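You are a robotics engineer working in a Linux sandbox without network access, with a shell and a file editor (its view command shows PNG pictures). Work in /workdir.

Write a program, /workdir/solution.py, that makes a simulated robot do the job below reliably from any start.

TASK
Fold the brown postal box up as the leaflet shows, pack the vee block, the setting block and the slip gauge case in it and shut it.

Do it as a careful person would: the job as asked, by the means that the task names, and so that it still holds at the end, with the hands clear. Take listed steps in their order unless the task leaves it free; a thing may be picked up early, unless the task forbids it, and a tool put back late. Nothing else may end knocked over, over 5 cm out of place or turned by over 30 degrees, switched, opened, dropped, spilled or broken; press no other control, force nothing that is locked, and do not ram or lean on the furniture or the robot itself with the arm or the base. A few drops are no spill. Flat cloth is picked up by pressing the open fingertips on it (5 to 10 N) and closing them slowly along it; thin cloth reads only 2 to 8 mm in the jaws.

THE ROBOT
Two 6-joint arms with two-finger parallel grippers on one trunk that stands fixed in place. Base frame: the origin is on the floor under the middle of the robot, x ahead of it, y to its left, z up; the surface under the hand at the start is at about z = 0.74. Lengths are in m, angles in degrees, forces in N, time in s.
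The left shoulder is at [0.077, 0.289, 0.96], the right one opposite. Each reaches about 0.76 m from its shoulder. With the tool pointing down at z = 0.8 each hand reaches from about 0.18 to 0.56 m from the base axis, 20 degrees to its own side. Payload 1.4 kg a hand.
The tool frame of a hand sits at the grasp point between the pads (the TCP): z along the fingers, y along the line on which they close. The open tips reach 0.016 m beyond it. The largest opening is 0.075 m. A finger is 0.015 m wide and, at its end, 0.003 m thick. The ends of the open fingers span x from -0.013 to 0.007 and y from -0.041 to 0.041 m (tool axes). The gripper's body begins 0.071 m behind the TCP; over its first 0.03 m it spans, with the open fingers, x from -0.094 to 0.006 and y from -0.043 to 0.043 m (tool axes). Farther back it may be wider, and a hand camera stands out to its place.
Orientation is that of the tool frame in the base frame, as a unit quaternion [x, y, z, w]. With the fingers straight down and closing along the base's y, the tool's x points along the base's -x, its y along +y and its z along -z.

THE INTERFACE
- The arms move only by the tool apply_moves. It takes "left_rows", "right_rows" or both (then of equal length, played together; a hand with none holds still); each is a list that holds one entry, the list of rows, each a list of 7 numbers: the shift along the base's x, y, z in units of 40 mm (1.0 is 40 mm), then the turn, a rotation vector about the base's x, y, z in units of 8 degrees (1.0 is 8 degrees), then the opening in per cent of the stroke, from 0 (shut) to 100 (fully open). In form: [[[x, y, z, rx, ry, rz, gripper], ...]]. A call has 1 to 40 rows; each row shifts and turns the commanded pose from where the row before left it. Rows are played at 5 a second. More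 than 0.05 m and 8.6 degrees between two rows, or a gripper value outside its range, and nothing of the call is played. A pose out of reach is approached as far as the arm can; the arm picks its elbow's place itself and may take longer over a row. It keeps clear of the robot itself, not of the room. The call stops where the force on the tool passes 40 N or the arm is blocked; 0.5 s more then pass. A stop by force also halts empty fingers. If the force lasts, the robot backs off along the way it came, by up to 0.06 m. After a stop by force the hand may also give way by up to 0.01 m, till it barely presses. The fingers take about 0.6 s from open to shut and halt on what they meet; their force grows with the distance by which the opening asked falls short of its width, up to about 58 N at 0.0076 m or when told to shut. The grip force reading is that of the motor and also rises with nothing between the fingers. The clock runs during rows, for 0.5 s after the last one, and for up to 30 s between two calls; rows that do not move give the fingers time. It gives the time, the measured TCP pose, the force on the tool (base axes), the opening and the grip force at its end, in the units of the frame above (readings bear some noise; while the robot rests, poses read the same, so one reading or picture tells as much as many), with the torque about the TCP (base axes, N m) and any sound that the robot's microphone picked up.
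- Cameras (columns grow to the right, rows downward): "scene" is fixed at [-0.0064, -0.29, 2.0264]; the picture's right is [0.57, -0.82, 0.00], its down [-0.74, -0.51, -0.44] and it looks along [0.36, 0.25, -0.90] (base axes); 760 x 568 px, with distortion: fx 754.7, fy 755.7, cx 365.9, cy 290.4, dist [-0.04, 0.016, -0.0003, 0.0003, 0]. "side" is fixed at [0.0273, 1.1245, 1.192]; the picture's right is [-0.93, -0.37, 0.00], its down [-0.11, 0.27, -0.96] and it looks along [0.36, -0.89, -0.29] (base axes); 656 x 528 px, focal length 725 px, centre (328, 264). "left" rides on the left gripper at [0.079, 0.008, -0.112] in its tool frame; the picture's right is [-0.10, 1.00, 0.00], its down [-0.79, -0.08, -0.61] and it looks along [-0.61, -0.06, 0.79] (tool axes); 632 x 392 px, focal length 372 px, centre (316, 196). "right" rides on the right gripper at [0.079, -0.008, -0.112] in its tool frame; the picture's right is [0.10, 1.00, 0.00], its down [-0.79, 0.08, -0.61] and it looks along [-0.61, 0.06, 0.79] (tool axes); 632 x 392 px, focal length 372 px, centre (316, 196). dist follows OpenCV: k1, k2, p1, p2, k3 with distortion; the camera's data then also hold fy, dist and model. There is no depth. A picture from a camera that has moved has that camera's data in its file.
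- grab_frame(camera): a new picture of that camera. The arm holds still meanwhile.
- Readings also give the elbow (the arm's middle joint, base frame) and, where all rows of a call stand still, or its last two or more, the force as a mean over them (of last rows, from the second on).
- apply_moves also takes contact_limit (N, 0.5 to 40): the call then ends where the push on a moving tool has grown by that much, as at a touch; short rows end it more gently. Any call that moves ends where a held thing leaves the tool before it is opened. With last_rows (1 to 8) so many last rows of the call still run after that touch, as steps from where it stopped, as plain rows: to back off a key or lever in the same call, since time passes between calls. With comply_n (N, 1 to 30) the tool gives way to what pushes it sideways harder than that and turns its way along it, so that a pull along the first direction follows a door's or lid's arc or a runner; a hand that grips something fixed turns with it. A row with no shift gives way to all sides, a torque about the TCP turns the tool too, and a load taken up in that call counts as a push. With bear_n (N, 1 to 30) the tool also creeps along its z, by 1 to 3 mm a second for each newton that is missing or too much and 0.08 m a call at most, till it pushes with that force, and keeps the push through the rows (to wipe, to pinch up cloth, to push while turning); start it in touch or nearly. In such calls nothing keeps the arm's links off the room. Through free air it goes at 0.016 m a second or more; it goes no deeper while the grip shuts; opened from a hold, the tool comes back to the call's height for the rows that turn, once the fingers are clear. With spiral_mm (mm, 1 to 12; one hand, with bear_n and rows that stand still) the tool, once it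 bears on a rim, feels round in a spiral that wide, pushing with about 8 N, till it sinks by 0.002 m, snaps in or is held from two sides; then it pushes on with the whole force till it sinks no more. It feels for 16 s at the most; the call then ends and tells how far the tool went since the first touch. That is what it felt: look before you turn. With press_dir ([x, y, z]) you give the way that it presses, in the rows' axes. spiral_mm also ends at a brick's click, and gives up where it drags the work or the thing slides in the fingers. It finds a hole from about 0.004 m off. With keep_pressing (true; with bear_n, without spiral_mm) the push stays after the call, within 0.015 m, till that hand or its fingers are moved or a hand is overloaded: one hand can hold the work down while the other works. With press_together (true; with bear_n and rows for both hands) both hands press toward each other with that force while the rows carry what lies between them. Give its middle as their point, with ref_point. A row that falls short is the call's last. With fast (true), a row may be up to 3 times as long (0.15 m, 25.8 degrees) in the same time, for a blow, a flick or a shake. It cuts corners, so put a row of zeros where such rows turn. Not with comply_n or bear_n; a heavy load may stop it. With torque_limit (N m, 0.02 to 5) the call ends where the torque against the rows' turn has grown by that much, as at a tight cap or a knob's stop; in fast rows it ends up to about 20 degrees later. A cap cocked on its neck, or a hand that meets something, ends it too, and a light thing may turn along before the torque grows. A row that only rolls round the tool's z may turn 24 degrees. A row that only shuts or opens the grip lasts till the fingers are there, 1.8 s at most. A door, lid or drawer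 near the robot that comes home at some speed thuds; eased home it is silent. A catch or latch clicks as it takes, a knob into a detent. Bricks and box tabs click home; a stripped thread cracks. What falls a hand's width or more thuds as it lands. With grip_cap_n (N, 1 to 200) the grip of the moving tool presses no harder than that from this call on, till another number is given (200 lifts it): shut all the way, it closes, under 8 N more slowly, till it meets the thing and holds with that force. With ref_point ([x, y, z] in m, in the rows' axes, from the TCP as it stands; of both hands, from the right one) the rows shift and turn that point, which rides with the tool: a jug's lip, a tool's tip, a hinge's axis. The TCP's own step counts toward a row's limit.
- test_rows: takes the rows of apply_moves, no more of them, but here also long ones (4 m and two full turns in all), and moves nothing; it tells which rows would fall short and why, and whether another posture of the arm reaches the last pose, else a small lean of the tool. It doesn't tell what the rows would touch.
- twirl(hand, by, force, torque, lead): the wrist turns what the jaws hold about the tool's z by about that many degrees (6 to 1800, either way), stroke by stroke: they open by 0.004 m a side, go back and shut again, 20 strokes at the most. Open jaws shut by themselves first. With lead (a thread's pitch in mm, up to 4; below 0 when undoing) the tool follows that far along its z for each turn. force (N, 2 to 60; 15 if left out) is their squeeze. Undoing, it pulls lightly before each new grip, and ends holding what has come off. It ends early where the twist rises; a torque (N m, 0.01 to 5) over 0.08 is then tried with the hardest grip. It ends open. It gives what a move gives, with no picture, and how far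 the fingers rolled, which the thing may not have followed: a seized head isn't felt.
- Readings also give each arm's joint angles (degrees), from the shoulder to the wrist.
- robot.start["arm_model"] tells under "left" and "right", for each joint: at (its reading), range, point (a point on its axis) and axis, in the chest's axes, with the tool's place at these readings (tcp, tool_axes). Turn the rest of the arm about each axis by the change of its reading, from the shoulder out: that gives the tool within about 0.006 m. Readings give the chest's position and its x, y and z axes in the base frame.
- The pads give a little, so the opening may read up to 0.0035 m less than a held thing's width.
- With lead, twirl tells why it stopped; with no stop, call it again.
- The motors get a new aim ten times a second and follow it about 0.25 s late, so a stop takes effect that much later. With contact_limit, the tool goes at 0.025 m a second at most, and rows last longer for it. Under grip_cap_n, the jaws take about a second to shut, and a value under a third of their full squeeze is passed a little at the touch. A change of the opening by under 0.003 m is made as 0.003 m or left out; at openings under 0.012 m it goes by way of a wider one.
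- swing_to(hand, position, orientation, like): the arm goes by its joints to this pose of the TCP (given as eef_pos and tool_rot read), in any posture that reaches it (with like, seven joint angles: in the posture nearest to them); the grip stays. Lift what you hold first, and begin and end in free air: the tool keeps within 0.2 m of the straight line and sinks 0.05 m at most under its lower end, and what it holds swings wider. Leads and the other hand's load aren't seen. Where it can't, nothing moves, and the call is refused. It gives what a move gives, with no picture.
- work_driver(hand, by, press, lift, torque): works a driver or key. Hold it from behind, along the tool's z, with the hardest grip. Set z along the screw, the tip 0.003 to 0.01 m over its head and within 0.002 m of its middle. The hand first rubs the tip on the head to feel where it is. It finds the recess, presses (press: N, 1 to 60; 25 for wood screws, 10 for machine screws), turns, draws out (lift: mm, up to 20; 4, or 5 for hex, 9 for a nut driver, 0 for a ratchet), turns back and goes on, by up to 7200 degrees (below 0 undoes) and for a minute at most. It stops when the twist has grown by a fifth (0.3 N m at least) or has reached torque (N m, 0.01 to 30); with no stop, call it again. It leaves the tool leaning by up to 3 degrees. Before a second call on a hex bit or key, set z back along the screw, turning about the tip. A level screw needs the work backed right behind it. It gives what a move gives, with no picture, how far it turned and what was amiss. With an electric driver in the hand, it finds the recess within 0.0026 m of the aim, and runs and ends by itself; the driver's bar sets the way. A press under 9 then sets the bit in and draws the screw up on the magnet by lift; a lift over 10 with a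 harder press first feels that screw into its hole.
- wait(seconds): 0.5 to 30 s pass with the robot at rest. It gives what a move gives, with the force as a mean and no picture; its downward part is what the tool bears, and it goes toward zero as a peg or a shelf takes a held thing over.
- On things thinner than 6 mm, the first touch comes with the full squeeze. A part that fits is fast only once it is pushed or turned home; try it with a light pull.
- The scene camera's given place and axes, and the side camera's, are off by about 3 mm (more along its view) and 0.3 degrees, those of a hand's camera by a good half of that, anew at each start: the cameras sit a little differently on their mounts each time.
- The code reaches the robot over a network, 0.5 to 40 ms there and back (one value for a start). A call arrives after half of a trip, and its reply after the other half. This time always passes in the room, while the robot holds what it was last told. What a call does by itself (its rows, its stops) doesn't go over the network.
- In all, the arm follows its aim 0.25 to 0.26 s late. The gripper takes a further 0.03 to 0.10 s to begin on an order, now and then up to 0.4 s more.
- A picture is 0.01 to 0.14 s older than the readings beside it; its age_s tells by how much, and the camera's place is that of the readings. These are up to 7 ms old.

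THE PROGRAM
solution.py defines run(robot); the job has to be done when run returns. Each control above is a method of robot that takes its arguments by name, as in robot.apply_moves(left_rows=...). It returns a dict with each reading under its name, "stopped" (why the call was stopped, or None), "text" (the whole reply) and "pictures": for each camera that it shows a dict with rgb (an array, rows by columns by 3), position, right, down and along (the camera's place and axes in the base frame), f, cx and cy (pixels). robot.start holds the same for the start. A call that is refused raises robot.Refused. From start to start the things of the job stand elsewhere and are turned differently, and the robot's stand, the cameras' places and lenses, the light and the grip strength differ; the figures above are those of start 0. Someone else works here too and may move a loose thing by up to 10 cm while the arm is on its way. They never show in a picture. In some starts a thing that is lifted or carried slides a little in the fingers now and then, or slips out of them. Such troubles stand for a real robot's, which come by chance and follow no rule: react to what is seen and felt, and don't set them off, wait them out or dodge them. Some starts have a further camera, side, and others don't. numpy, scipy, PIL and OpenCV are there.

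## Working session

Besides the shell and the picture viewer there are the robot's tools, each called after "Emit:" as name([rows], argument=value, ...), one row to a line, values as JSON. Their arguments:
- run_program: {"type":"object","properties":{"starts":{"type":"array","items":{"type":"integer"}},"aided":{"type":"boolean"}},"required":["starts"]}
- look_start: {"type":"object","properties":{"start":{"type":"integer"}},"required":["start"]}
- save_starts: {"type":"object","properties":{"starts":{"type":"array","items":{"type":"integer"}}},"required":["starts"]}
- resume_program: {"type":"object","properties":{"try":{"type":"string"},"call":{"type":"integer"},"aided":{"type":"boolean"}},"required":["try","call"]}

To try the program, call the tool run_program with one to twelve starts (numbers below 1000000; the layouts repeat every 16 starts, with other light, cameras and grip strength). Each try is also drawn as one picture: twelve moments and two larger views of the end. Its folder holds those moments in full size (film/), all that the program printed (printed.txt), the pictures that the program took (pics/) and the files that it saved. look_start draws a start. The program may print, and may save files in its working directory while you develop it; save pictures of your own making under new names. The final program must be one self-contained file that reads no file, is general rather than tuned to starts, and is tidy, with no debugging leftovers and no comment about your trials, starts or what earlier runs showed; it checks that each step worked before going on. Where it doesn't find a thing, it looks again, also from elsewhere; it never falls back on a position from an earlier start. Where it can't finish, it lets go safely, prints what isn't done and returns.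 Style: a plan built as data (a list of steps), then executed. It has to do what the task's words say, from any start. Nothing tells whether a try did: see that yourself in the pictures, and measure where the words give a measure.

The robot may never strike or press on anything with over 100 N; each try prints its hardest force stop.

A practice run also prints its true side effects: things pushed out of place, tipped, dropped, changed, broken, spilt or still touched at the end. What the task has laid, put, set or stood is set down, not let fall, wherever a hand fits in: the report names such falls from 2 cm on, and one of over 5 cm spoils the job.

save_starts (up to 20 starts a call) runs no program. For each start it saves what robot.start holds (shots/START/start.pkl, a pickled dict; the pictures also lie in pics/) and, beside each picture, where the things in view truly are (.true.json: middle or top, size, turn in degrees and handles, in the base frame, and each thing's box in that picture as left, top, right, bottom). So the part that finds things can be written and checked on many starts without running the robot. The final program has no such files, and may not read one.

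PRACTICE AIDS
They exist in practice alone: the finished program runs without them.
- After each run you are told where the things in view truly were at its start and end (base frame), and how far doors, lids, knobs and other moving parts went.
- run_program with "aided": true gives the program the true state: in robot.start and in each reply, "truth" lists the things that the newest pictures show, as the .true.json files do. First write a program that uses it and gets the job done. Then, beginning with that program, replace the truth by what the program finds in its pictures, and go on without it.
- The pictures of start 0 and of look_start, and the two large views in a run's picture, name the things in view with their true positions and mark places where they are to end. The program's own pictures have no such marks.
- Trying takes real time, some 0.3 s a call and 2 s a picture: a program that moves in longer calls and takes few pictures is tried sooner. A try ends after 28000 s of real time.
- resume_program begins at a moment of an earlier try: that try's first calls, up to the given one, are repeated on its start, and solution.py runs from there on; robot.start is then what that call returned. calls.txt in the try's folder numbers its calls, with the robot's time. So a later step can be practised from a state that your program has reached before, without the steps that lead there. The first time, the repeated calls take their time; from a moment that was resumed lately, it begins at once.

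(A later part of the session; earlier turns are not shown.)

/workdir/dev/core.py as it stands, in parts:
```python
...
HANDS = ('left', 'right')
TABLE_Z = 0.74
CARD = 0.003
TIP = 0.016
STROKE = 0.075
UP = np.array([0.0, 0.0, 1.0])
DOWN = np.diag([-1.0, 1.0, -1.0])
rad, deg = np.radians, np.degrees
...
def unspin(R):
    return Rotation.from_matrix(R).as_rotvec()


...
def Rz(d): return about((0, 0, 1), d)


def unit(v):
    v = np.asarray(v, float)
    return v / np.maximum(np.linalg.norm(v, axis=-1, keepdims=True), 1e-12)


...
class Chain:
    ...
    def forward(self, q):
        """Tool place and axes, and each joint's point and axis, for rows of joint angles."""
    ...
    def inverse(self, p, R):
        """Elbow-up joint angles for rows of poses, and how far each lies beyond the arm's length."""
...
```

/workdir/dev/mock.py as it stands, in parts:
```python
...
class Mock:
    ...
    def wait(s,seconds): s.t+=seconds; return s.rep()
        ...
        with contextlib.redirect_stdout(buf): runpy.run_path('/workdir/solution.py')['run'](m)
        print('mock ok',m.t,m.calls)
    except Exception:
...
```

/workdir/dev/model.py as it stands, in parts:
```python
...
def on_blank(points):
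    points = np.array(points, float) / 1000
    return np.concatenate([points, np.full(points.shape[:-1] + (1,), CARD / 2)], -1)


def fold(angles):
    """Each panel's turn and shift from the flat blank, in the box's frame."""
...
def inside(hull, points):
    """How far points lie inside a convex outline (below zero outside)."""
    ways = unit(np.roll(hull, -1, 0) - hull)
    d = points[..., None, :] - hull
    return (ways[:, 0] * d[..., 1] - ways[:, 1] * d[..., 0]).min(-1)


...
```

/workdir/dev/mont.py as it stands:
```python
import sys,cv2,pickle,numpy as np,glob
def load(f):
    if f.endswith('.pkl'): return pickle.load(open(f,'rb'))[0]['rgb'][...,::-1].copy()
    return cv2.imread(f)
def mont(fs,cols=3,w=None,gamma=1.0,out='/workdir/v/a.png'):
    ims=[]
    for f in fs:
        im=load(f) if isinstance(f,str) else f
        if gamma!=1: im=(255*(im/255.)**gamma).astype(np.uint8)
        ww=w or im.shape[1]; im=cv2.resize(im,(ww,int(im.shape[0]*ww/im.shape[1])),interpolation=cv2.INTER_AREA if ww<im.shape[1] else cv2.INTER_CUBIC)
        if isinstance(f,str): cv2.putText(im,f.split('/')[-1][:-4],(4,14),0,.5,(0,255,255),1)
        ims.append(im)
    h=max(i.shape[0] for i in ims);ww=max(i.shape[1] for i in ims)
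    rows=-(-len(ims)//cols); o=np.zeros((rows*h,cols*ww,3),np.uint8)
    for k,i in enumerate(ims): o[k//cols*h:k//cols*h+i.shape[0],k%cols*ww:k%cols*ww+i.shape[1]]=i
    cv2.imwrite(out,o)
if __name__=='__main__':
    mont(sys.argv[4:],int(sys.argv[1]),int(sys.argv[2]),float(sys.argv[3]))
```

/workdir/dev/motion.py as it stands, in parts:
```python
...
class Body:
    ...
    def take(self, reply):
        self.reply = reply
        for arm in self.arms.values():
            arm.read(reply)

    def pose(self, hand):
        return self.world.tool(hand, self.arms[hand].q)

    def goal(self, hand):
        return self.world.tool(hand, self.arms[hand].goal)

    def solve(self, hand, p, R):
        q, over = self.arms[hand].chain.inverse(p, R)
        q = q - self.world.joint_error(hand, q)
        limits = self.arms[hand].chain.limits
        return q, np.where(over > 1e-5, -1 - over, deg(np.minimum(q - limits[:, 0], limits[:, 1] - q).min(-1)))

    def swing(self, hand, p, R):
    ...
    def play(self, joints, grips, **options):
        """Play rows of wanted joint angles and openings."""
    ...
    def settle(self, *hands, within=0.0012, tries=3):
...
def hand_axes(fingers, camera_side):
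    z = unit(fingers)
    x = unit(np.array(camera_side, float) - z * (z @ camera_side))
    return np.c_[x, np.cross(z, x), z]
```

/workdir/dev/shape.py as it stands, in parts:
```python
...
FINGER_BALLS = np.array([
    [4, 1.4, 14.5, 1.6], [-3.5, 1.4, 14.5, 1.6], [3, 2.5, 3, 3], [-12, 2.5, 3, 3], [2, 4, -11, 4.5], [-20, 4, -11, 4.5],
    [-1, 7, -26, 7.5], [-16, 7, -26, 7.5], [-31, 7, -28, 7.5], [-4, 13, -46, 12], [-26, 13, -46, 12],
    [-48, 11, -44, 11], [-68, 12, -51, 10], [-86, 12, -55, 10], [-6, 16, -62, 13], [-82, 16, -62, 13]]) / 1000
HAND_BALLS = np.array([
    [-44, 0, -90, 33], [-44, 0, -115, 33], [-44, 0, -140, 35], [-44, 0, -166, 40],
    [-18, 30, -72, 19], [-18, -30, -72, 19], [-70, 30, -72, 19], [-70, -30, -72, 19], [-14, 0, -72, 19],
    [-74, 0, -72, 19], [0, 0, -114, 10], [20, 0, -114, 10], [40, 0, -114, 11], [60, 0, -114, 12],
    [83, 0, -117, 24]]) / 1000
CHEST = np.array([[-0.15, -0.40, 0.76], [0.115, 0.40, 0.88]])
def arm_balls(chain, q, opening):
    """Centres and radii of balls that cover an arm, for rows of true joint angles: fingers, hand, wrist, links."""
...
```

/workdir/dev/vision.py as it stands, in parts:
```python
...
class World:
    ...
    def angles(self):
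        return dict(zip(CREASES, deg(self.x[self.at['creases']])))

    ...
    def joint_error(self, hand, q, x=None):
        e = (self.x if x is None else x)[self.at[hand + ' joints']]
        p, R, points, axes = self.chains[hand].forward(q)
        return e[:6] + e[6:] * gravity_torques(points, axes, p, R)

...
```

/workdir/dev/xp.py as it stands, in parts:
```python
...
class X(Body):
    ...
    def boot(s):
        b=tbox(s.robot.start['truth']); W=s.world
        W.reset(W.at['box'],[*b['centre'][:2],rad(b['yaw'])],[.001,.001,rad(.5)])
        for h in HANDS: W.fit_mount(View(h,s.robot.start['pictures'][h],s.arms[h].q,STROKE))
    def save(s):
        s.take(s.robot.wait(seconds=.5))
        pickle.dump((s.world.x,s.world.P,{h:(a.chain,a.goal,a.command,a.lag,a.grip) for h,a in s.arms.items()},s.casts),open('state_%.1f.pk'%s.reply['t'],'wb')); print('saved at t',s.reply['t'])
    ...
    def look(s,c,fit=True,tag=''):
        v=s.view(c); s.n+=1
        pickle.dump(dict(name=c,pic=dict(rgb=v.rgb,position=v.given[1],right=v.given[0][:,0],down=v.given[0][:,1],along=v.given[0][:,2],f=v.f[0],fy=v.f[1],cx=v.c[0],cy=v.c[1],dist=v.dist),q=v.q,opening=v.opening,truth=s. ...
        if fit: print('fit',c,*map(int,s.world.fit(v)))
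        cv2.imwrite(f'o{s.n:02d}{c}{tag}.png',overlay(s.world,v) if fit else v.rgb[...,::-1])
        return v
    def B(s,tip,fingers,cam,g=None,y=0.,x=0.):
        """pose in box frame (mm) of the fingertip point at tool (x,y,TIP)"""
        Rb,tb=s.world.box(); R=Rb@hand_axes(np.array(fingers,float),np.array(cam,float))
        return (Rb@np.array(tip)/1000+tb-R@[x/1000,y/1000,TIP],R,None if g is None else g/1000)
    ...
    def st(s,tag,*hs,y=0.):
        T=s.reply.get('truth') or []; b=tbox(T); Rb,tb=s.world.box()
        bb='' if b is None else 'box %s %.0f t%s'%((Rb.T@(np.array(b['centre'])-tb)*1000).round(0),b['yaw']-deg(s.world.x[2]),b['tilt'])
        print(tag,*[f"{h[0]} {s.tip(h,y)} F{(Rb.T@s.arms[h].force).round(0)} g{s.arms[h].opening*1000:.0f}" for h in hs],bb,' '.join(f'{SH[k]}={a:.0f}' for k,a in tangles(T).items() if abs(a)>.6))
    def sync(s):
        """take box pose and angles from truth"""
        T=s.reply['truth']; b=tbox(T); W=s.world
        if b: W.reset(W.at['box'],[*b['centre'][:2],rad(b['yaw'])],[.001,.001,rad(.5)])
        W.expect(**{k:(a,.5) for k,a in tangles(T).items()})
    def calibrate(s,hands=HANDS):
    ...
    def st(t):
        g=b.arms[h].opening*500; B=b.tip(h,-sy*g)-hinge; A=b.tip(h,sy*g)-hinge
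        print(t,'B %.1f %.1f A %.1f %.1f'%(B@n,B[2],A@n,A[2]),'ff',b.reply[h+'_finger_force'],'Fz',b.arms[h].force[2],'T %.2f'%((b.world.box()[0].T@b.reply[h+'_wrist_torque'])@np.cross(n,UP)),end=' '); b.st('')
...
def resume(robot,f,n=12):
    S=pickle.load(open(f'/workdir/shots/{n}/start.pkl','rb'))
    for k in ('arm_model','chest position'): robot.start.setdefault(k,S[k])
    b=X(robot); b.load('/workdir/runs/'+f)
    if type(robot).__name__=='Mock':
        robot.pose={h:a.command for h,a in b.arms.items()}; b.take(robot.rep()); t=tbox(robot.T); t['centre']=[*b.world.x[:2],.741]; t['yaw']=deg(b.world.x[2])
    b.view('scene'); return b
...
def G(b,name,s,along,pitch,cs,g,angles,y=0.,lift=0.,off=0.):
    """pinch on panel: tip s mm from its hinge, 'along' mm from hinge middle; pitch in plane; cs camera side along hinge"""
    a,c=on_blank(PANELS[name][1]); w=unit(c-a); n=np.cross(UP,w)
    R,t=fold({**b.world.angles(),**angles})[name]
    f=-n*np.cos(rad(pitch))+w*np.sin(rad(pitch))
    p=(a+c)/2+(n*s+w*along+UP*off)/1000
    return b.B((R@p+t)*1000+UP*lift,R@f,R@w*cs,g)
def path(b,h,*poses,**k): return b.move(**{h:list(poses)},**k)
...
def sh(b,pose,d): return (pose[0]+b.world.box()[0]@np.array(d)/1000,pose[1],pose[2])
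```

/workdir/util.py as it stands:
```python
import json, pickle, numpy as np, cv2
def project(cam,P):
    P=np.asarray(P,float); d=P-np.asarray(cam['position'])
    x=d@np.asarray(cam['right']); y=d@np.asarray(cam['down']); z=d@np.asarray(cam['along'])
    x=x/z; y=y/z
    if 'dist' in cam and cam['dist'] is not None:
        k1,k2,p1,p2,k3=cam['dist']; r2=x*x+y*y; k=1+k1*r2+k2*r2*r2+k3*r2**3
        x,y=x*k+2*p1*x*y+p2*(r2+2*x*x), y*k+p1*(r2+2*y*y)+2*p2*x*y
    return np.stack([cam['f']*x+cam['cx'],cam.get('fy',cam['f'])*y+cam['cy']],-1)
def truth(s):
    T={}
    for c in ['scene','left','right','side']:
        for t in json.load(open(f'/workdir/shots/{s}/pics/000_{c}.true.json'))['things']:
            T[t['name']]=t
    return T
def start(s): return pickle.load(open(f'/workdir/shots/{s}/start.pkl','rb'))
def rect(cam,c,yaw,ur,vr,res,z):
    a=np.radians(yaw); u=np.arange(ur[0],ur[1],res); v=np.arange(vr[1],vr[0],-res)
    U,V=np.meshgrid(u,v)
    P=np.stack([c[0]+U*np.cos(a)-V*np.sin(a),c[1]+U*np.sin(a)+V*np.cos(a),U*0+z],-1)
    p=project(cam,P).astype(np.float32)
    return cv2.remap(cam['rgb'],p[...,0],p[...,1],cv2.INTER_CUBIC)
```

View /workdir/v/a.png

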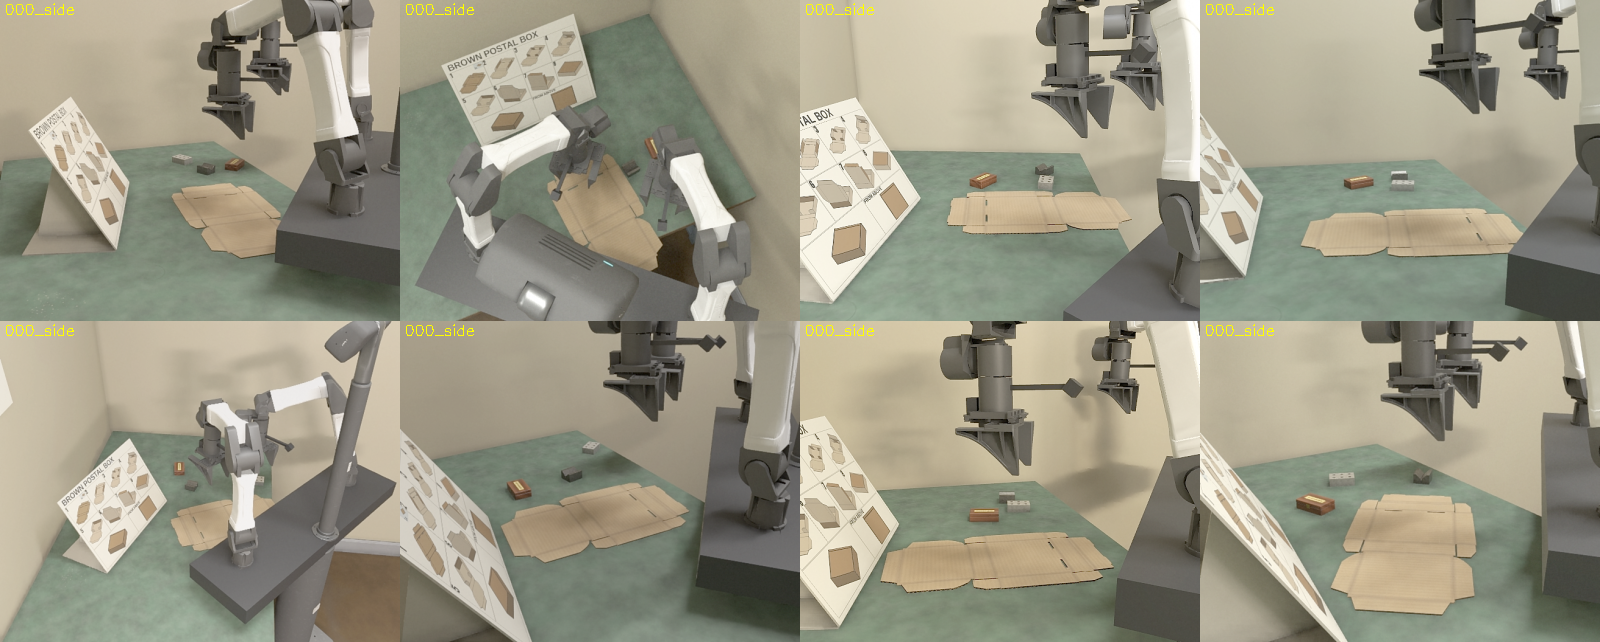

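```bash
cd /workdir && sed -i 's/^CHEST = .*/CHEST = np.array([[-0.15, -0.42, 0.75], [0.17, 0.42, 0.825]])/' dev/shape.py && cat >> dev/shape.py <<'E'


FINGER_COUNT = len(FINGER_BALLS)
BALL_DEPTH = np.r_[TIP - FINGER_BALLS[:, 2], TIP - FINGER_BALLS[:, 2], np.ones(len(HAND_BALLS) + 11)]


def panel_gaps(placed, centres, names=NAMES):
    """How far points (box frame) are from the nearest of these panels."""
    gap = np.full(centres.shape[:-1], np.inf)
    for name in names:
        R, t = placed[name]
        local = (centres - t) @ R
        gap = np.minimum(gap, np.hypot(np.maximum(-inside(HULLS[NAMES.index(name)], local[..., :2]), 0),
                                       np.maximum(np.abs(local[..., 2] - CARD / 2) - CARD / 2, 0)))
    return gap


def block_gaps(corners, points):
    return np.linalg.norm(np.maximum(np.maximum(corners[0] - points, points - corners[1]), 0), axis=-1)
E
cat >> dev/xp.py <<'E'
import itertools
def score(b,h,poses,other=True,why=False,angles=None):
    p=np.array([x[0] for x in poses]);R=np.array([x[1] for x in poses]);g=np.array([x[2] for x in poses])
    q,m=b.solve(h,p,R); c,r=arm_balls(b.arms[h].chain,q+b.world.joint_error(h,q),g)
    o=b.arms[HANDS[1-HANDS.index(h)]]; co,ro=arm_balls(o.chain,o.q if other is True else other,o.opening)
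    big=BALL_DEPTH>.05; Rb,tb=b.world.box()
    d=dict(joint=m.min(),table=(c[:,big,2]-r[big]-TABLE_Z).min()*1e3,chest=(block_gaps(CHEST,c)-r).min()*1e3-10,
      arm=(np.linalg.norm(c[:,:,None]-co,axis=-1)-r[:,None]-ro).min()*1e3-15,
      box=(panel_gaps(fold({**b.world.angles(),**(angles or {})}),(c[:,big]-tb)@Rb)-r[big]).min()*1e3+5)
    return {k:round(float(x)) for k,x in d.items()} if why else min(d.values())
def best(b,h,f,cost=lambda *a:0,angles=None,**kw):
    L=[(min(score(b,h,f(*a),angles=angles),22)-cost(*a),a) for a in itertools.product(*kw.values())]
    s,a=max(L,key=lambda x:x[0]); print('best',h,a,score(b,h,f(*a),why=True,angles=angles)); return a
def goto(b,h,pose,z=.86):
    """up, joint-space across, down"""
    A=b.arms[h]; p0,R0=b.goal(h)
    def raised(p,R):
        for k in (1,.8,.6,.4,.2,0):
            q,m=b.solve(h,p+UP*max(0,z-p[2])*k,R)
            if m>3: break
        return q
    Q=[A.goal,raised(p0,R0),raised(*pose[:2]),b.solve(h,*pose[:2])[0]]; rows=[];gs=[]
    for i,(a,c) in enumerate(zip(Q,Q[1:])):
        pa,Ra=A.chain.forward(np.linspace(a,c,21))[:2]
        n=int(np.ceil(20*max(np.linalg.norm(np.diff(pa,axis=0),axis=1).max()/.03,deg(np.linalg.norm(unspin(Ra[1:]@Ra[:-1].transpose(0,2,1)),axis=1)).max()/7)-1e-3))
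        rows+=list(np.linspace(a,c,n+1)[1:]); gs+=[A.grip if i==0 else pose[2]]*n
    b.play({h:rows+[Q[-1]]},{h:gs+[pose[2]]})
def park(b,h): goto(b,h,(np.array([.30,.36 if h=='left' else -.36,.95]),DOWN,STROKE))
E
cat > solution.py <<'E'
import sys; sys.path.insert(0,'/workdir/dev')
from xp import *
def run(robot):
    b=X(robot); b.boot(); b.calibrate(('right','left'))
    b.swing('left',[.28,.38,.98],DOWN); b.look('scene'); b.save()
    F=lambda az:[b.B((-10,-135,z),-UP,Rz(az)@(1,0,0),0) for z in (25,-13)]
    a=best(b,'right',F,az=range(-180,1,30)); goto(b,'right',F(*a)[0]); path(b,'right',F(*a)[1],speed=.005,rest=2); b.st('seesaw','right')
    S=lambda a,g,off=0,lift=0:G(b,'side-',14,al,pi,cs,g,{'side-':a},off=off,lift=lift)
    al,pi,cs=best(b,'left',lambda al,pi,cs:[G(b,'side-',14,al,pi,cs,3,{'side-':a}) for a in (40,75,115)],lambda al,pi,cs:abs(pi)*.1,al=(0,),pi=range(-30,31,10),cs=(-1,1))
    s0=S(40,60,26)
    goto(b,'left',sh(b,s0,(-45,0,0))); b.settle('left'); b.look('left',False); b.look('side',False); b.look('scene',False)
    path(b,'left',s0,rest=1,speed=.008); b.st('in','left')
    path(b,'right',F(*a)[0],rest=1); b.st('off','left')
    path(b,'left',S(40,0),rest=3,speed=.005,options=dict(grip_cap_n=30)); b.st('shut','left')
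    park(b,'right')
    for a in (55,70,90):
        path(b,'left',*[S(x,0) for x in np.linspace(a-10,a,3)],rest=1); b.st(f'a {a} T{b.reply["left_wrist_torque"]}','left')
    b.look('side',False); b.look('scene',False)
    path(b,'left',S(90,45),rest=3); b.st('open','left')
    b.take(robot.wait(seconds=10)); b.st('10s'); b.sync(); b.look('left',False); b.look('scene',False)
    path(b,'left',S(80,40));path(b,'left',S(80,0),rest=3)
    path(b,'left',*[S(x,0) for x in np.linspace(85,108,4)],rest=1); b.st(f'108','left')
    path(b,'left',S(108,45),rest=3); b.st('open','left')
    b.take(robot.wait(seconds=10)); b.st('10s'); b.sync(); b.save()
E
sed -i "s/        print('mock ok',m.t,m.calls)/        print('\\\\n'.join(l for l in buf.getvalue().split('\\\\n') if l.startswith('best'))); print('mock ok',m.t,m.calls)/" dev/mock.py
python3 dev/mock.py 9
```

```text
seesaw r [ -10. -135.  -13.] F[-0.  1.  0.] g0 box [0. 0. 1.] -0 t0 
best left (0, -30, 1) {'joint': -13, 'table': 23, 'chest': -28, 'arm': -14, 'box': 33}

Traceback (most recent call last):
  File "/workdir/dev/mock.py", line 37, in <module>
    with contextlib.redirect_stdout(buf): runpy.run_path('/workdir/solution.py')['run'](m)
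                                          ~~~~~~~~~~~~~~~~~~~~~~~~~~~~~~~~~~~~~~~~~~~~~^^^
  File "/workdir/solution.py", line 12, in run
    path(b,'left',s0,rest=1,speed=.008); b.st('in','left')
    ~~~~^^^^^^^^^^^^^^^^^^^^^^^^^^^^^^^
  File "/workdir/dev/xp.py", line 142, in path
    def path(b,h,*poses,**k): return b.move(**{h:list(poses)},**k)
                                     ~~~~~~^^^^^^^^^^^^^^^^^^^^^^^
  File "/workdir/dev/motion.py", line 120, in move
    raise RuntimeError(f'{hand} hand out of reach {margin.round(1)} {deg(q[margin.argmin()])}')
RuntimeError: left hand out of reach [-16.9 -10.7  -5.6  -2.6  -1.1   0.6] [  36.6   50.6  182.2 -104.9   65.1  -85.4]
```

```bash
cd /workdir && cat > dev/feas.py <<'E'
import sys; sys.path[:0]=['/workdir','/workdir/dev']
from util import *; from xp import *
from itertools import product
S=start(9); CH={h:Arm(h,S).chain for h in HANDS}
def grip(name,angles,s,along,pitch,cs):
    a,c=on_blank(PANELS[name][1]); w=unit(c-a); n=np.cross(UP,w); R,t=fold(angles)[name]
    f=-n*np.cos(rad(pitch))+w*np.sin(rad(pitch)); x=(w*np.cos(rad(pitch))+n*np.sin(rad(pitch)))*cs
    return R@((a+c)/2+(n*s+w*along)/1000)+t,hand_axes(R@f,R@x)
M={}
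for n in ('side-','side+'): M[n]=[[grip(n,{n:a},14,al,p,cs) for a in (42,80,113)] for al,p,cs in product((-30,30),range(-40,41,20),(-1,1))]
M['front']=[[(np.array([0,v,z])/1000,Rx(l)@Ry(p)@hand_axes(-UP,(cs,0,0))) for v,z,l in ((-135,5,48),(-75,70,r),(-50,15,r))] for p,r,cs in product((-25,0,25),(0,15),(-1,1))]
for n in ('wing-','wing+'):
    sg=1 if n=='wing+' else -1
    M[n]=[[grip(n,{n:a,'back':min(90,L),'lid':max(0,L-90)},12,-35*sg,p*sg,cs) for a in (15,70,122)] for L,p,cs in product((70,90,115),(30,60,90),(-1,1))]
M['flap']=[[grip('flap',{'flap':a,'back':min(90,L),'lid':max(0,L-90)},12,-45*np.sign(p),p,cs) for a in (15,70,125)] for L,p,cs in product((70,90,115),range(-90,91,30),(-1,1))]
xs=np.arange(.54,.27,-.02); ys=np.arange(.26,-.15,-.02); Y,Xx=np.meshgrid(ys,xs); T=np.stack([Xx,Y,Xx*0+.74],-1).reshape(-1,1,1,3)
sel=[32,35,46,48,49]
rows=[]
for n,V in M.items():
    P=np.array([[x[0] for x in v] for v in V]); R=np.array([[x[1] for x in v] for v in V]); row=[]
    for yaw in (-110,-90,-70,-50,-30,-10,10,40,70,90,130):
        Rb=Rz(yaw); Rw=np.broadcast_to(Rb@R,(len(T),)+R.shape); p=P@Rb.T+T-Rw[...,2]*TIP; im=np.zeros(Xx.shape+(3,))
        for h in HANDS:
            c=CH[h]; q,over=c.inverse(p,Rw); m=np.where(over>1e-5,-1,deg(np.minimum(q-c.limits[:,0]-rad([0,0,15,0,0,0]),c.limits[:,1]-q).min(-1)))
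            m=np.where(np.abs(np.diff(q[...,5],axis=-1)).max(-1)>2,-1,m.min(-1))
            cam=p+Rw@[.083,0,-.117]; wr=p+Rw@c.wrist
            m=np.minimum(m,np.minimum((cam[...,2]-.764),np.minimum(block_gaps(CHEST,wr)-.07,block_gaps(CHEST,cam)-.03)).min(-1)*1000)
            im[...,2 if h=='left' else 1]=np.clip((m.max(1).reshape(Xx.shape)-3)/10,0,1)*255
        im=cv2.resize(im.astype(np.uint8),None,fx=7,fy=7,interpolation=cv2.INTER_NEAREST)
        px=lambda x,y:(int((.27-y)/.02*7),int((.55-x)/.02*7))
        cv2.line(im,px(.4,.3),px(.4,-.2),(255,128,128)); cv2.line(im,px(.2,0),px(.6,0),(255,128,128)); cv2.line(im,px(.2,.1),px(.6,.1),(255,128,128))
        im=cv2.copyMakeBorder(im,14,0,0,3,0,value=(255,255,255)); cv2.putText(im,f'{n} {yaw}',(2,11),0,.4,(0,0,0)); row.append(im)
    rows.append(np.hstack(row))
cv2.imwrite('v/a.png',np.vstack(rows))
E
time python3 dev/feas.py
```

```text
real	0m1.621s
user	0m1.743s
sys	0m0.068s
```

View /workdir/v/a.png

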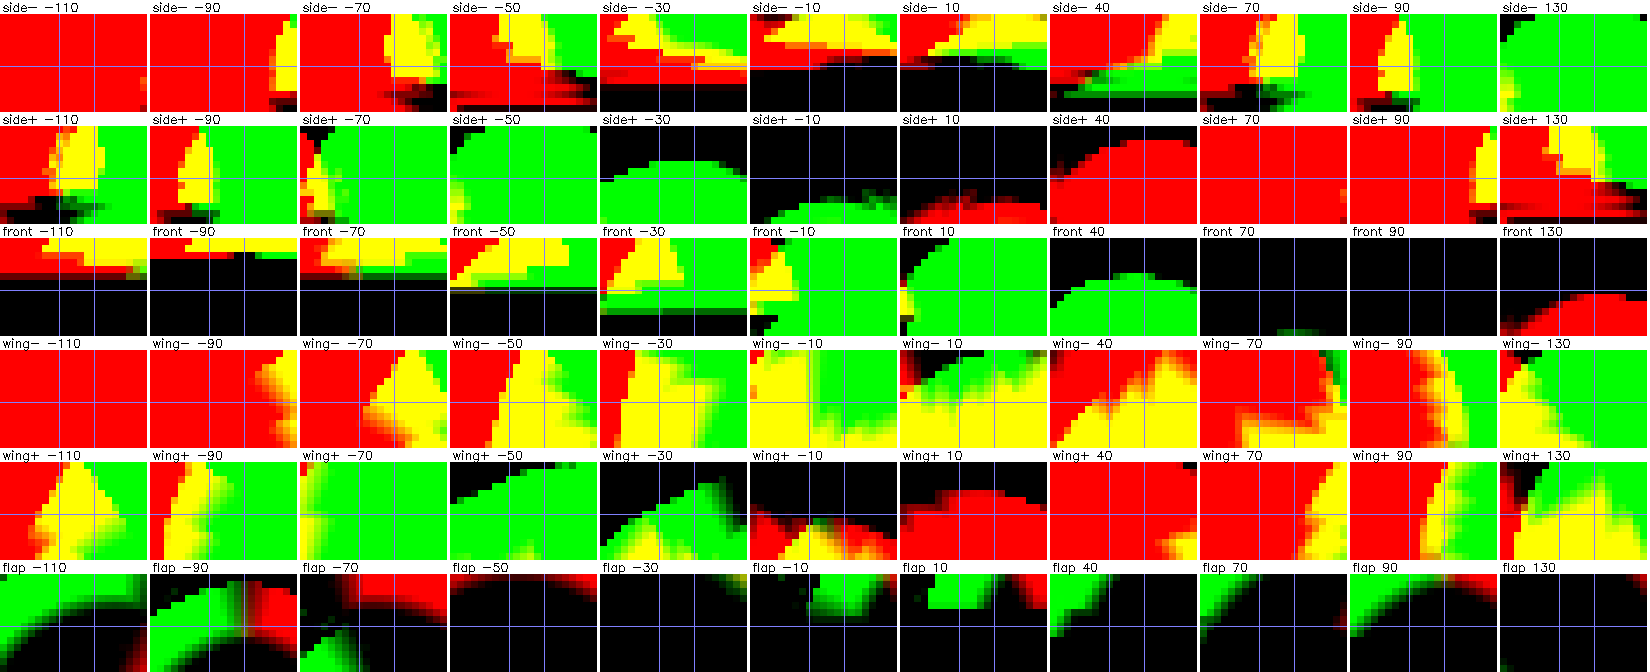

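```bash
cd /workdir && python3 dev/mock.py 15
```

```text
best right (-180,) {'joint': 41, 'table': 36, 'chest': 69, 'arm': 323, 'box': 38}
best left (0, -20, 1) {'joint': -1, 'table': 26, 'chest': 61, 'arm': 16, 'box': 37}
mock ok 83.89999999999998 28
```

```bash
cd /workdir && sed -i 's/for a in (40,75,115)\],lambda al,pi,cs:abs(pi)\*.1,al=(0,),pi=range(-30,31,10)/for a in (40,75,108)],lambda al,pi,cs:abs(pi)*.1,al=(-30,0,30),pi=range(-40,41,10)/' solution.py && python3 dev/mock.py 15
```

```text
best right (-180,) {'joint': 41, 'table': 36, 'chest': 69, 'arm': 323, 'box': 38}
best left (30, -10, 1) {'joint': 15, 'table': 26, 'chest': 57, 'arm': 14, 'box': 39}
mock ok 83.69999999999997 28
```

Emit:
run_program(starts=[15], aided=true)

```text
start 15: the program ran to its end; ended at 85 s after 45 calls; force stops 0; side effects: post box is still touched; picture: runs/014_start15/film.png
truly, at the start (base frame, m): brown postal box middle [0.428, 0.008, 0.741], turned -45.0 degrees; vee block middle [0.608, -0.138, 0.752], turned -61.0 degrees; brown postal box inside top [0.429, 0.009, 0.743], turned -45.0 degrees; setting block middle [0.703, -0.279, 0.75], turned 60.0 degrees; slip gauge case middle [0.664, -0.053, 0.751], turned 60.0 degrees; brown postal box left side middle [0.357, 0.08, 0.741], turned to 0.0 degrees (shut 90.0, open 0.0); brown postal box left front ear middle [0.292, 0.015, 0.741], turned to 0.0 degrees (shut 90.0, open 0.0); brown postal box inner wall middle [0.332, -0.087, 0.741], turned to -0.0 degrees (shut 90.0, open 0.0); brown postal box right front ear middle [0.434, -0.128, 0.741], turned to 0.0 degrees (shut 90.0, open 0.0); brown postal box left back ear middle [0.422, 0.143, 0.741], turned to 0.0 degrees (shut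 90.0, open 0.0); brown postal box wall top middle [0.348, -0.071, 0.741], turned to -0.0 degrees (shut 90.0, open 0.0); brown postal box front wall middle [0.364, -0.056, 0.741], turned to -0.0 degrees (shut 90.0, open 0.0); brown postal box back wall middle [0.493, 0.072, 0.741], turned to -0.0 degrees (shut 90.0, open 0.0); brown postal box right side middle [0.499, -0.063, 0.741], turned to 0.0 degrees (shut 90.0, open 0.0); brown postal box left lid wing middle [0.491, 0.199, 0.741], turned to 0.0 degrees (shut 90.0, open 0.0); brown postal box lid middle [0.554, 0.132, 0.741], turned to -0.0 degrees (shut 90.0, open 0.0)
truly, at the end (base frame, m): brown postal box middle [0.439, -0.006, 0.741], turned -44.0 degrees; vee block middle [0.608, -0.138, 0.752], turned -61.0 degrees; brown postal box inside top [0.44, -0.005, 0.743], turned -44.0 degrees; setting block middle [0.703, -0.279, 0.75], turned 60.0 degrees; slip gauge case middle [0.664, -0.053, 0.751], turned 60.0 degrees; brown postal box left side middle [0.367, 0.064, 0.742], turned to 1.3 degrees (shut 90.0, open 0.0); brown postal box left back ear middle [0.43, 0.129, 0.742], turned to 0.0 degrees (shut 90.0, open 0.0); brown postal box back wall middle [0.502, 0.059, 0.742], turned to 0.0 degrees (shut 90.0, open 0.0); brown postal box left front ear middle [0.303, -0.002, 0.742], turned to -0.0 degrees (shut 90.0, open 0.0); brown postal box left lid wing middle [0.498, 0.186, 0.742], turned to 0.0 degrees (shut 90.0, open 0.0); brown postal box front wall middle [0.375, -0.071, 0.742], turned to 0.5 degrees (shut 90.0, open 0.0); brown postal box lid middle [0.562, 0.121, 0.742], turned to -0.0 degrees (shut 90.0, open 0.0); brown postal box wall top middle [0.36, -0.087, 0.742], turned to -1.0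 degrees (shut 90.0, open 0.0); brown postal box inner wall middle [0.344, -0.103, 0.741], turned to -1.3 degrees (shut 90.0, open 0.0); brown postal box right side middle [0.511, -0.076, 0.742], turned to 0.0 degrees (shut 90.0, open 0.0); brown postal box right back ear middle [0.573, -0.011, 0.742], turned to 0.3 degrees (shut 90.0, open 0.0)
truly, parts that move: brown postal box left side turns from 90 (shut) to 0 (open) degrees: 0 at the start, -0.2 to 1.3 on the way, 1.3 at the end; brown postal box left front ear turns from 90 (shut) to 0 (open) degrees: 0 at the start, 0 to 0 on the way, -0 at the end; brown postal box inner wall turns from 90 (shut) to 0 (open) degrees: -0 at the start, -7.3 to -0 on the way, -1.3 at the end; brown postal box right front ear turns from 90 (shut) to 0 (open) degrees: 0 at the start, 0 to 0.4 on the way, 0.4 at the end; brown postal box left back ear turns from 90 (shut) to 0 (open) degrees: 0 at the start, 0 to 0 on the way, 0 at the end; brown postal box wall top turns from 90 (shut) to 0 (open) degrees: -0 at the start, -7.5 to -0 on the way, -1 at the end; brown postal box front wall turns from 90 (shut) to 0 (open) degrees: -0 at the start, -5.4 to 0.5 on the way, 0.5 at the end; brown postal box back wall turns from 90 (shut) to 0 (open) degrees: -0 at the start, -1.1 to 0.1 on the way, 0 at the end
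fit right 169 237
fit right 153 269
fit right 166 261
right offsets [ 1.5 -0.4  0.7 -1.6  1.6 -3.5  0.   0.   0.  -0.   0.  -0. ]
fit left 96 156
fit left 172 244
fit left 94 189
left offsets [ 0.6 -1.7  2.  -2.6 -0.7  2.6  0.  -0.   0.  -0.1 -0.   0. ]
fit scene 246 331
saved at t 22.2
best right (-180,) {'joint': 37, 'table': 36, 'chest': 70, 'arm': 331, 'box': 38}
seesaw r [ -14.5 -135.8   -9.8] F[-0.  1.  5.] g0 box [-1. -8. 38.] -1 t15 in=-7 tp=-7 fr=-5 bk=-1
best left (30, 0, -1) {'joint': 12, 'table': 25, 'chest': 52, 'arm': 18, 'box': 39}
in l [-75.5  30.9  28.8] F[-3. -1.  2.] g60 box [-1. -8. 37.] -1 t15 in=-7 tp=-8 fr=-5 bk=-1
off l [-76.3  31.1  27. ] F[-4. -0.  3.] g60 box [-0. -2. 10.] -1 t4 in=-2 s-=1 tp=-2 fr=-2 bk=-1 lid=-1
shut l [-95.   27.3   9.3] F[ 1. -1.  4.] g2 box [15. -2.  2.] 1 t0 s-=1 in=-1 tp=-1
a 55 T[-0.05, -0.09, 0.01] l [-87.9  31.9  13.2] F[ 0.  0. -4.] g0 box [15. -2.  2.] 1 t0 s-=1 tp=-1 in=-1
a 70 T[-0.07, -0.04, -0.07] l [-86.5  31.2  13.3] F[-4. -1.  2.] g0 box [15. -2.  2.] 1 t0 s-=1 tp=-1 in=-1
a 90 T[-0.06, -0.01, -0.02] l [-82.6  29.9  14. ] F[-5. -1.  2.] g0 box [15. -2.  2.] 1 t0 s-=1 tp=-1 in=-1
open l [-84.3  30.   13.8] F[-6. -1.  1.] g45 box [15. -2.  2.] 1 t0 s-=1 tp=-1 in=-1
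10s box [15. -2.  2.] 1 t0 s-=1 tp=-1 in=-1
108 l [-76.9  30.5  12.7] F[-9. -2.  2.] g0 box [-2. -1.  2.] 0 t0 s-=1 tp=-1 in=-1
open l [-93.6  29.4  20.5] F[-4.  0.  4.] g45 box [ 1. -1.  1.] 0 t0 s-=1 tp=-1 in=-1
10s box [ 1. -1.  1.] 0 t0 s-=1 tp=-1 in=-1
saved at t 84.7
```

```bash
cd /workdir; python3 dev/mont.py 4 450 0.7 runs/014_start15/o{08,09,10,11,12,13,14}*.png
```

```text
(no output)
```

View /workdir/v/a.png

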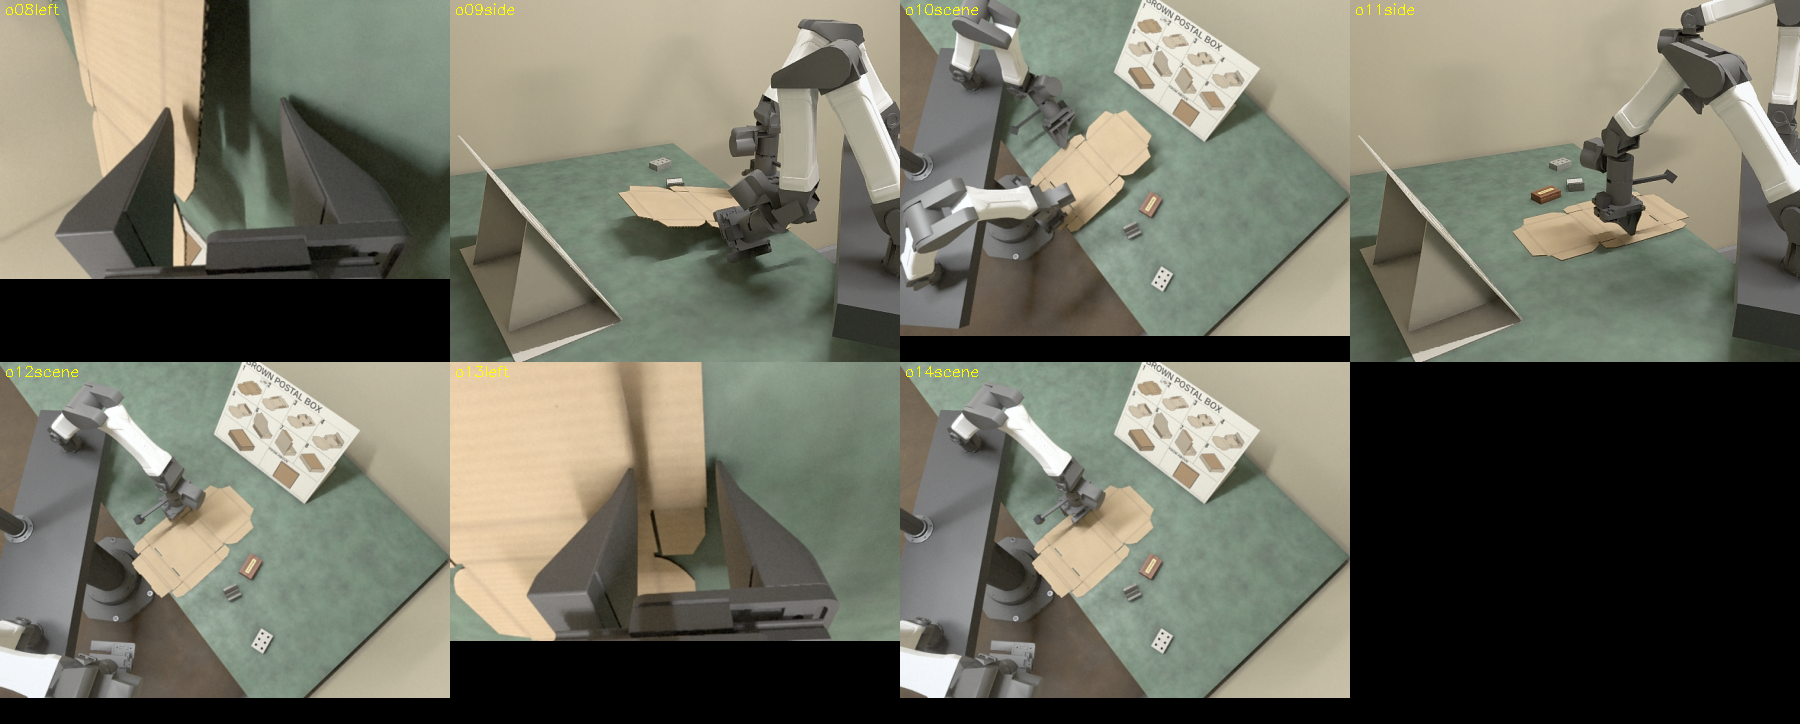

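```bash
cd /workdir && grep -n wait runs/014_start15/calls.txt | head -1; cat >> dev/xp.py <<'E'
def scoop_shut(b,h,S,g0=60,n=10,cap=30):
    """S(g,off) pose; keeps the lower finger still"""
    gs=np.linspace(g0,6,n+1)
    path(b,h,*[S(gs[min(i+1,n)],max(0,gs[max(i,0)]/2-3)) for i in range(n+1)],options=dict(grip_cap_n=200)); b.st('half',h)
    path(b,h,S(0,0),rest=2,options=dict(grip_cap_n=cap)); b.st('shut ff%s'%b.reply[h+'_finger_force'],h)
E
cat > solution.py <<'E'
import sys; sys.path.insert(0,'/workdir/dev')
from xp import *
def run(robot):
    b=resume(robot,'014_start15/state_22.2.pk',15)
    F=lambda az:[b.B((-10,-135,z),-UP,Rz(az)@(1,0,0),0) for z in (25,-13)]
    a=(-180,); goto(b,'right',F(*a)[0]); path(b,'right',F(*a)[1],speed=.005,rest=2); b.st('seesaw','right')
    S=lambda a,g,off=0,lift=0:G(b,'side-',10,al,pi,cs,g,{'side-':a},off=off,lift=lift)
    al,pi,cs=30,0,-1
    s0=S(40,60,27)
    goto(b,'left',sh(b,s0,(-45,0,0))); b.settle('left')
    path(b,'left',s0,rest=1,speed=.008); b.st('in','left')
    path(b,'right',F(*a)[0],rest=1); b.st('off','left')
    scoop_shut(b,'left',lambda g,o:S(40,g,o))
    park(b,'right')
    for a in (55,70,90):
        path(b,'left',*[S(x,0) for x in np.linspace(a-10,a,3)],rest=1); b.st(f'a {a} T{b.reply["left_wrist_torque"]}','left')
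    path(b,'left',S(90,45),rest=3); b.st('open','left')
    b.take(robot.wait(seconds=5)); b.st('5s'); b.sync(); b.look('left',False); b.look('scene',False)
    path(b,'left',S(80,40));path(b,'left',S(80,0),rest=3)
    path(b,'left',*[S(x,0) for x in np.linspace(85,106,4)],rest=1); b.st(f'106','left')
    path(b,'left',S(106,45),rest=3); b.st('open','left')
    b.take(robot.wait(seconds=5)); b.st('5s'); b.sync(); b.save()
E
python3 dev/mock.py 15
```

```text
17:17 22.2 s wait

mock ok 45.29999999999999 20
```

Emit:
resume_program(try="014_start15", call=17, aided=true)

```text
start 15: the program ran to its end; ended at 76 s after 25 calls; force stops 0; side effects: post box is still touched; post box left side is still touched; picture: runs/015_start15/film.png
truly, at the start (base frame, m): brown postal box middle [0.428, 0.008, 0.741], turned -45.0 degrees; vee block middle [0.608, -0.138, 0.752], turned -61.0 degrees; brown postal box inside top [0.429, 0.009, 0.743], turned -45.0 degrees; setting block middle [0.703, -0.279, 0.75], turned 60.0 degrees; slip gauge case middle [0.664, -0.053, 0.751], turned 60.0 degrees; brown postal box left side middle [0.357, 0.08, 0.741], turned to 0.0 degrees (shut 90.0, open 0.0); brown postal box left front ear middle [0.292, 0.015, 0.741], turned to 0.0 degrees (shut 90.0, open 0.0); brown postal box inner wall middle [0.332, -0.087, 0.741], turned to -0.0 degrees (shut 90.0, open 0.0); brown postal box right front ear middle [0.434, -0.128, 0.741], turned to 0.0 degrees (shut 90.0, open 0.0); brown postal box left back ear middle [0.422, 0.143, 0.741], turned to 0.0 degrees (shut 90.0, open 0.0); brown postal box wall top middle [0.348, -0.071, 0.741], turned to -0.0 degrees (shut 90.0, open 0.0); brown postal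 box front wall middle [0.364, -0.056, 0.741], turned to -0.0 degrees (shut 90.0, open 0.0); brown postal box back wall middle [0.493, 0.072, 0.741], turned to -0.0 degrees (shut 90.0, open 0.0); brown postal box right side middle [0.499, -0.063, 0.741], turned to 0.0 degrees (shut 90.0, open 0.0); brown postal box left lid wing middle [0.491, 0.199, 0.741], turned to 0.0 degrees (shut 90.0, open 0.0); brown postal box lid middle [0.554, 0.132, 0.741], turned to -0.0 degrees (shut 90.0, open 0.0)
truly, at the end (base frame, m): brown postal box middle [0.451, -0.014, 0.742], turned -42.0 degrees; vee block middle [0.608, -0.138, 0.752], turned -61.0 degrees; brown postal box inside top [0.452, -0.013, 0.743], turned -42.0 degrees; setting block middle [0.703, -0.279, 0.75], turned 60.0 degrees; slip gauge case middle [0.664, -0.053, 0.751], turned 60.0 degrees; brown postal box left side middle [0.376, 0.053, 0.742], turned to 0.0 degrees (shut 90.0, open 0.0); brown postal box left back ear middle [0.437, 0.12, 0.742], turned to 0.2 degrees (shut 90.0, open 0.0); brown postal box back wall middle [0.512, 0.054, 0.742], turned to 0.0 degrees (shut 90.0, open 0.0); brown postal box left front ear middle [0.315, -0.015, 0.742], turned to 0.0 degrees (shut 90.0, open 0.0); brown postal box left lid wing middle [0.503, 0.18, 0.742], turned to 0.0 degrees (shut 90.0, open 0.0); brown postal box front wall middle [0.391, -0.081, 0.742], turned to 0.4 degrees (shut 90.0, open 0.0); brown postal box wall top middle [0.376, -0.098, 0.742], turned to -0.7 degrees (shut 90.0, open 0.0); brown postal box lid middle [0.569, 0.117, 0.742], turned to -0.0 degrees (shut 90.0, open 0.0); brown postal box inner wall middle [0.361, -0.114, 0.741], turned to -0.9 degrees (shut 90.0, open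 0.0); brown postal box right side middle [0.526, -0.081, 0.742], turned to 0.0 degrees (shut 90.0, open 0.0); brown postal box right back ear middle [0.586, -0.014, 0.742], turned to 0.4 degrees (shut 90.0, open 0.0)
truly, parts that move: brown postal box left side turns from 90 (shut) to 0 (open) degrees: 0 at the start, -0.3 to 1.1 on the way, 0 at the end; brown postal box left front ear turns from 90 (shut) to 0 (open) degrees: 0 at the start, 0 to 0 on the way, 0 at the end; brown postal box inner wall turns from 90 (shut) to 0 (open) degrees: -0 at the start, -7.5 to -0 on the way, -0.9 at the end; brown postal box right front ear turns from 90 (shut) to 0 (open) degrees: 0 at the start, 0 to 0.5 on the way, 0.5 at the end; brown postal box left back ear turns from 90 (shut) to 0 (open) degrees: 0 at the start, 0 to 0.2 on the way, 0.2 at the end; brown postal box wall top turns from 90 (shut) to 0 (open) degrees: -0 at the start, -7.9 to -0 on the way, -0.7 at the end; brown postal box front wall turns from 90 (shut) to 0 (open) degrees: -0 at the start, -5.8 to 0.4 on the way, 0.4 at the end; brown postal box back wall turns from 90 (shut) to 0 (open) degrees: -0 at the start, -1.1 to 0.2 on the way, 0 at the end
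seesaw r [ -14.1 -135.8  -10. ] F[ 1. -1.  6.] g0 box [-2. -9. 40.] -1 t16 in=-7 tp=-7 fr=-5 bk=-1
in l [-70.5  30.8  27.6] F[-4. -0.  3.] g60 box [-2. -7. 37.] -1 t14 in=-8 tp=-8 fr=-6 bk=-1
off l [-71.5  31.1  26. ] F[-3. -0.  3.] g60 box [-0. -2. 12.] -1 t4 in=-2 s-=1 tp=-2 fr=-2 bk=-1 lid=-1
half l [-93.1  27.6   4.6] F[ 1. -0.  3.] g6 box [24. -2.  2.] 2 t0 s-=1 in=-1 tp=-1
shut ff7.7 l [-93.3  27.7   4.6] F[1. 0. 4.] g0 box [24. -2.  2.] 2 t0 s-=1 in=-1 tp=-1
a 55 T[-0.08, 0.01, 0.01] l [-84.9  31.9  11.3] F[-1.  1. -3.] g0 box [24. -2.  2.] 2 t0 s-=1 tp=-1 in=-1
a 70 T[-0.04, -0.03, -0.05] l [-84.8  30.4  10.3] F[-5. -0.  2.] g0 box [24. -2.  2.] 2 t0 s-=1 tp=-1 in=-1
a 90 T[-0.04, -0.02, -0.05] l [-82.9  29.6  10. ] F[-6. -1.  2.] g0 box [24. -2.  2.] 2 t0 s-=1 tp=-1 in=-1
open l [-83.   30.1   9.9] F[-6. -2.  2.] g45 box [24. -2.  2.] 2 t0 s-=1 tp=-1 in=-1
5s box [24. -2.  2.] 2 t0 s-=1 tp=-1 in=-1
106 l [-75.4  31.6  11.6] F[-9. -2.  1.] g0 box [4. 3. 2.] 1 t0 tp=-1 in=-1
open l [-92.8  27.2  18.3] F[-4. -1.  4.] g45 box [6. 2. 2.] 1 t0 tp=-1 in=-1
5s box [6. 2. 2.] 1 t0 tp=-1 in=-1
saved at t 76.1
```

```bash
cd /workdir && cat > solution.py <<'E'
import sys; sys.path.insert(0,'/workdir/dev')
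from xp import *
def run(robot):
    b=resume(robot,'014_start15/state_22.2.pk',15)
    F=lambda az:[b.B((-10,-135,z),-UP,Rz(az)@(1,0,0),0) for z in (25,-13)]
    a=(-180,); goto(b,'right',F(*a)[0]); path(b,'right',F(*a)[1],speed=.005,rest=2); b.st('seesaw','right')
    S=lambda a,g,off=0,lift=0:G(b,'side-',10,al,pi,cs,g,{'side-':a},off=off,lift=lift)
    al,pi,cs=30,0,-1
    s0=S(36,60,27,4)
    goto(b,'left',sh(b,s0,(-35,0,0))); b.settle('left')
    path(b,'left',s0,rest=1,speed=.008); b.st('in','left')
    path(b,'right',F(*a)[0],rest=1); b.st('off','left'); b.save()
    for g in (50,40,32,26,20,14,8,2):
        path(b,'left',S(36,g,max(0,g/2-3),4)); b.st(f'g{g} ff%s'%b.reply['left_finger_force'],'left'); b.look('left',False)
E
python3 dev/mock.py 15
```

```text
mock ok 20.399999999999995 15
```

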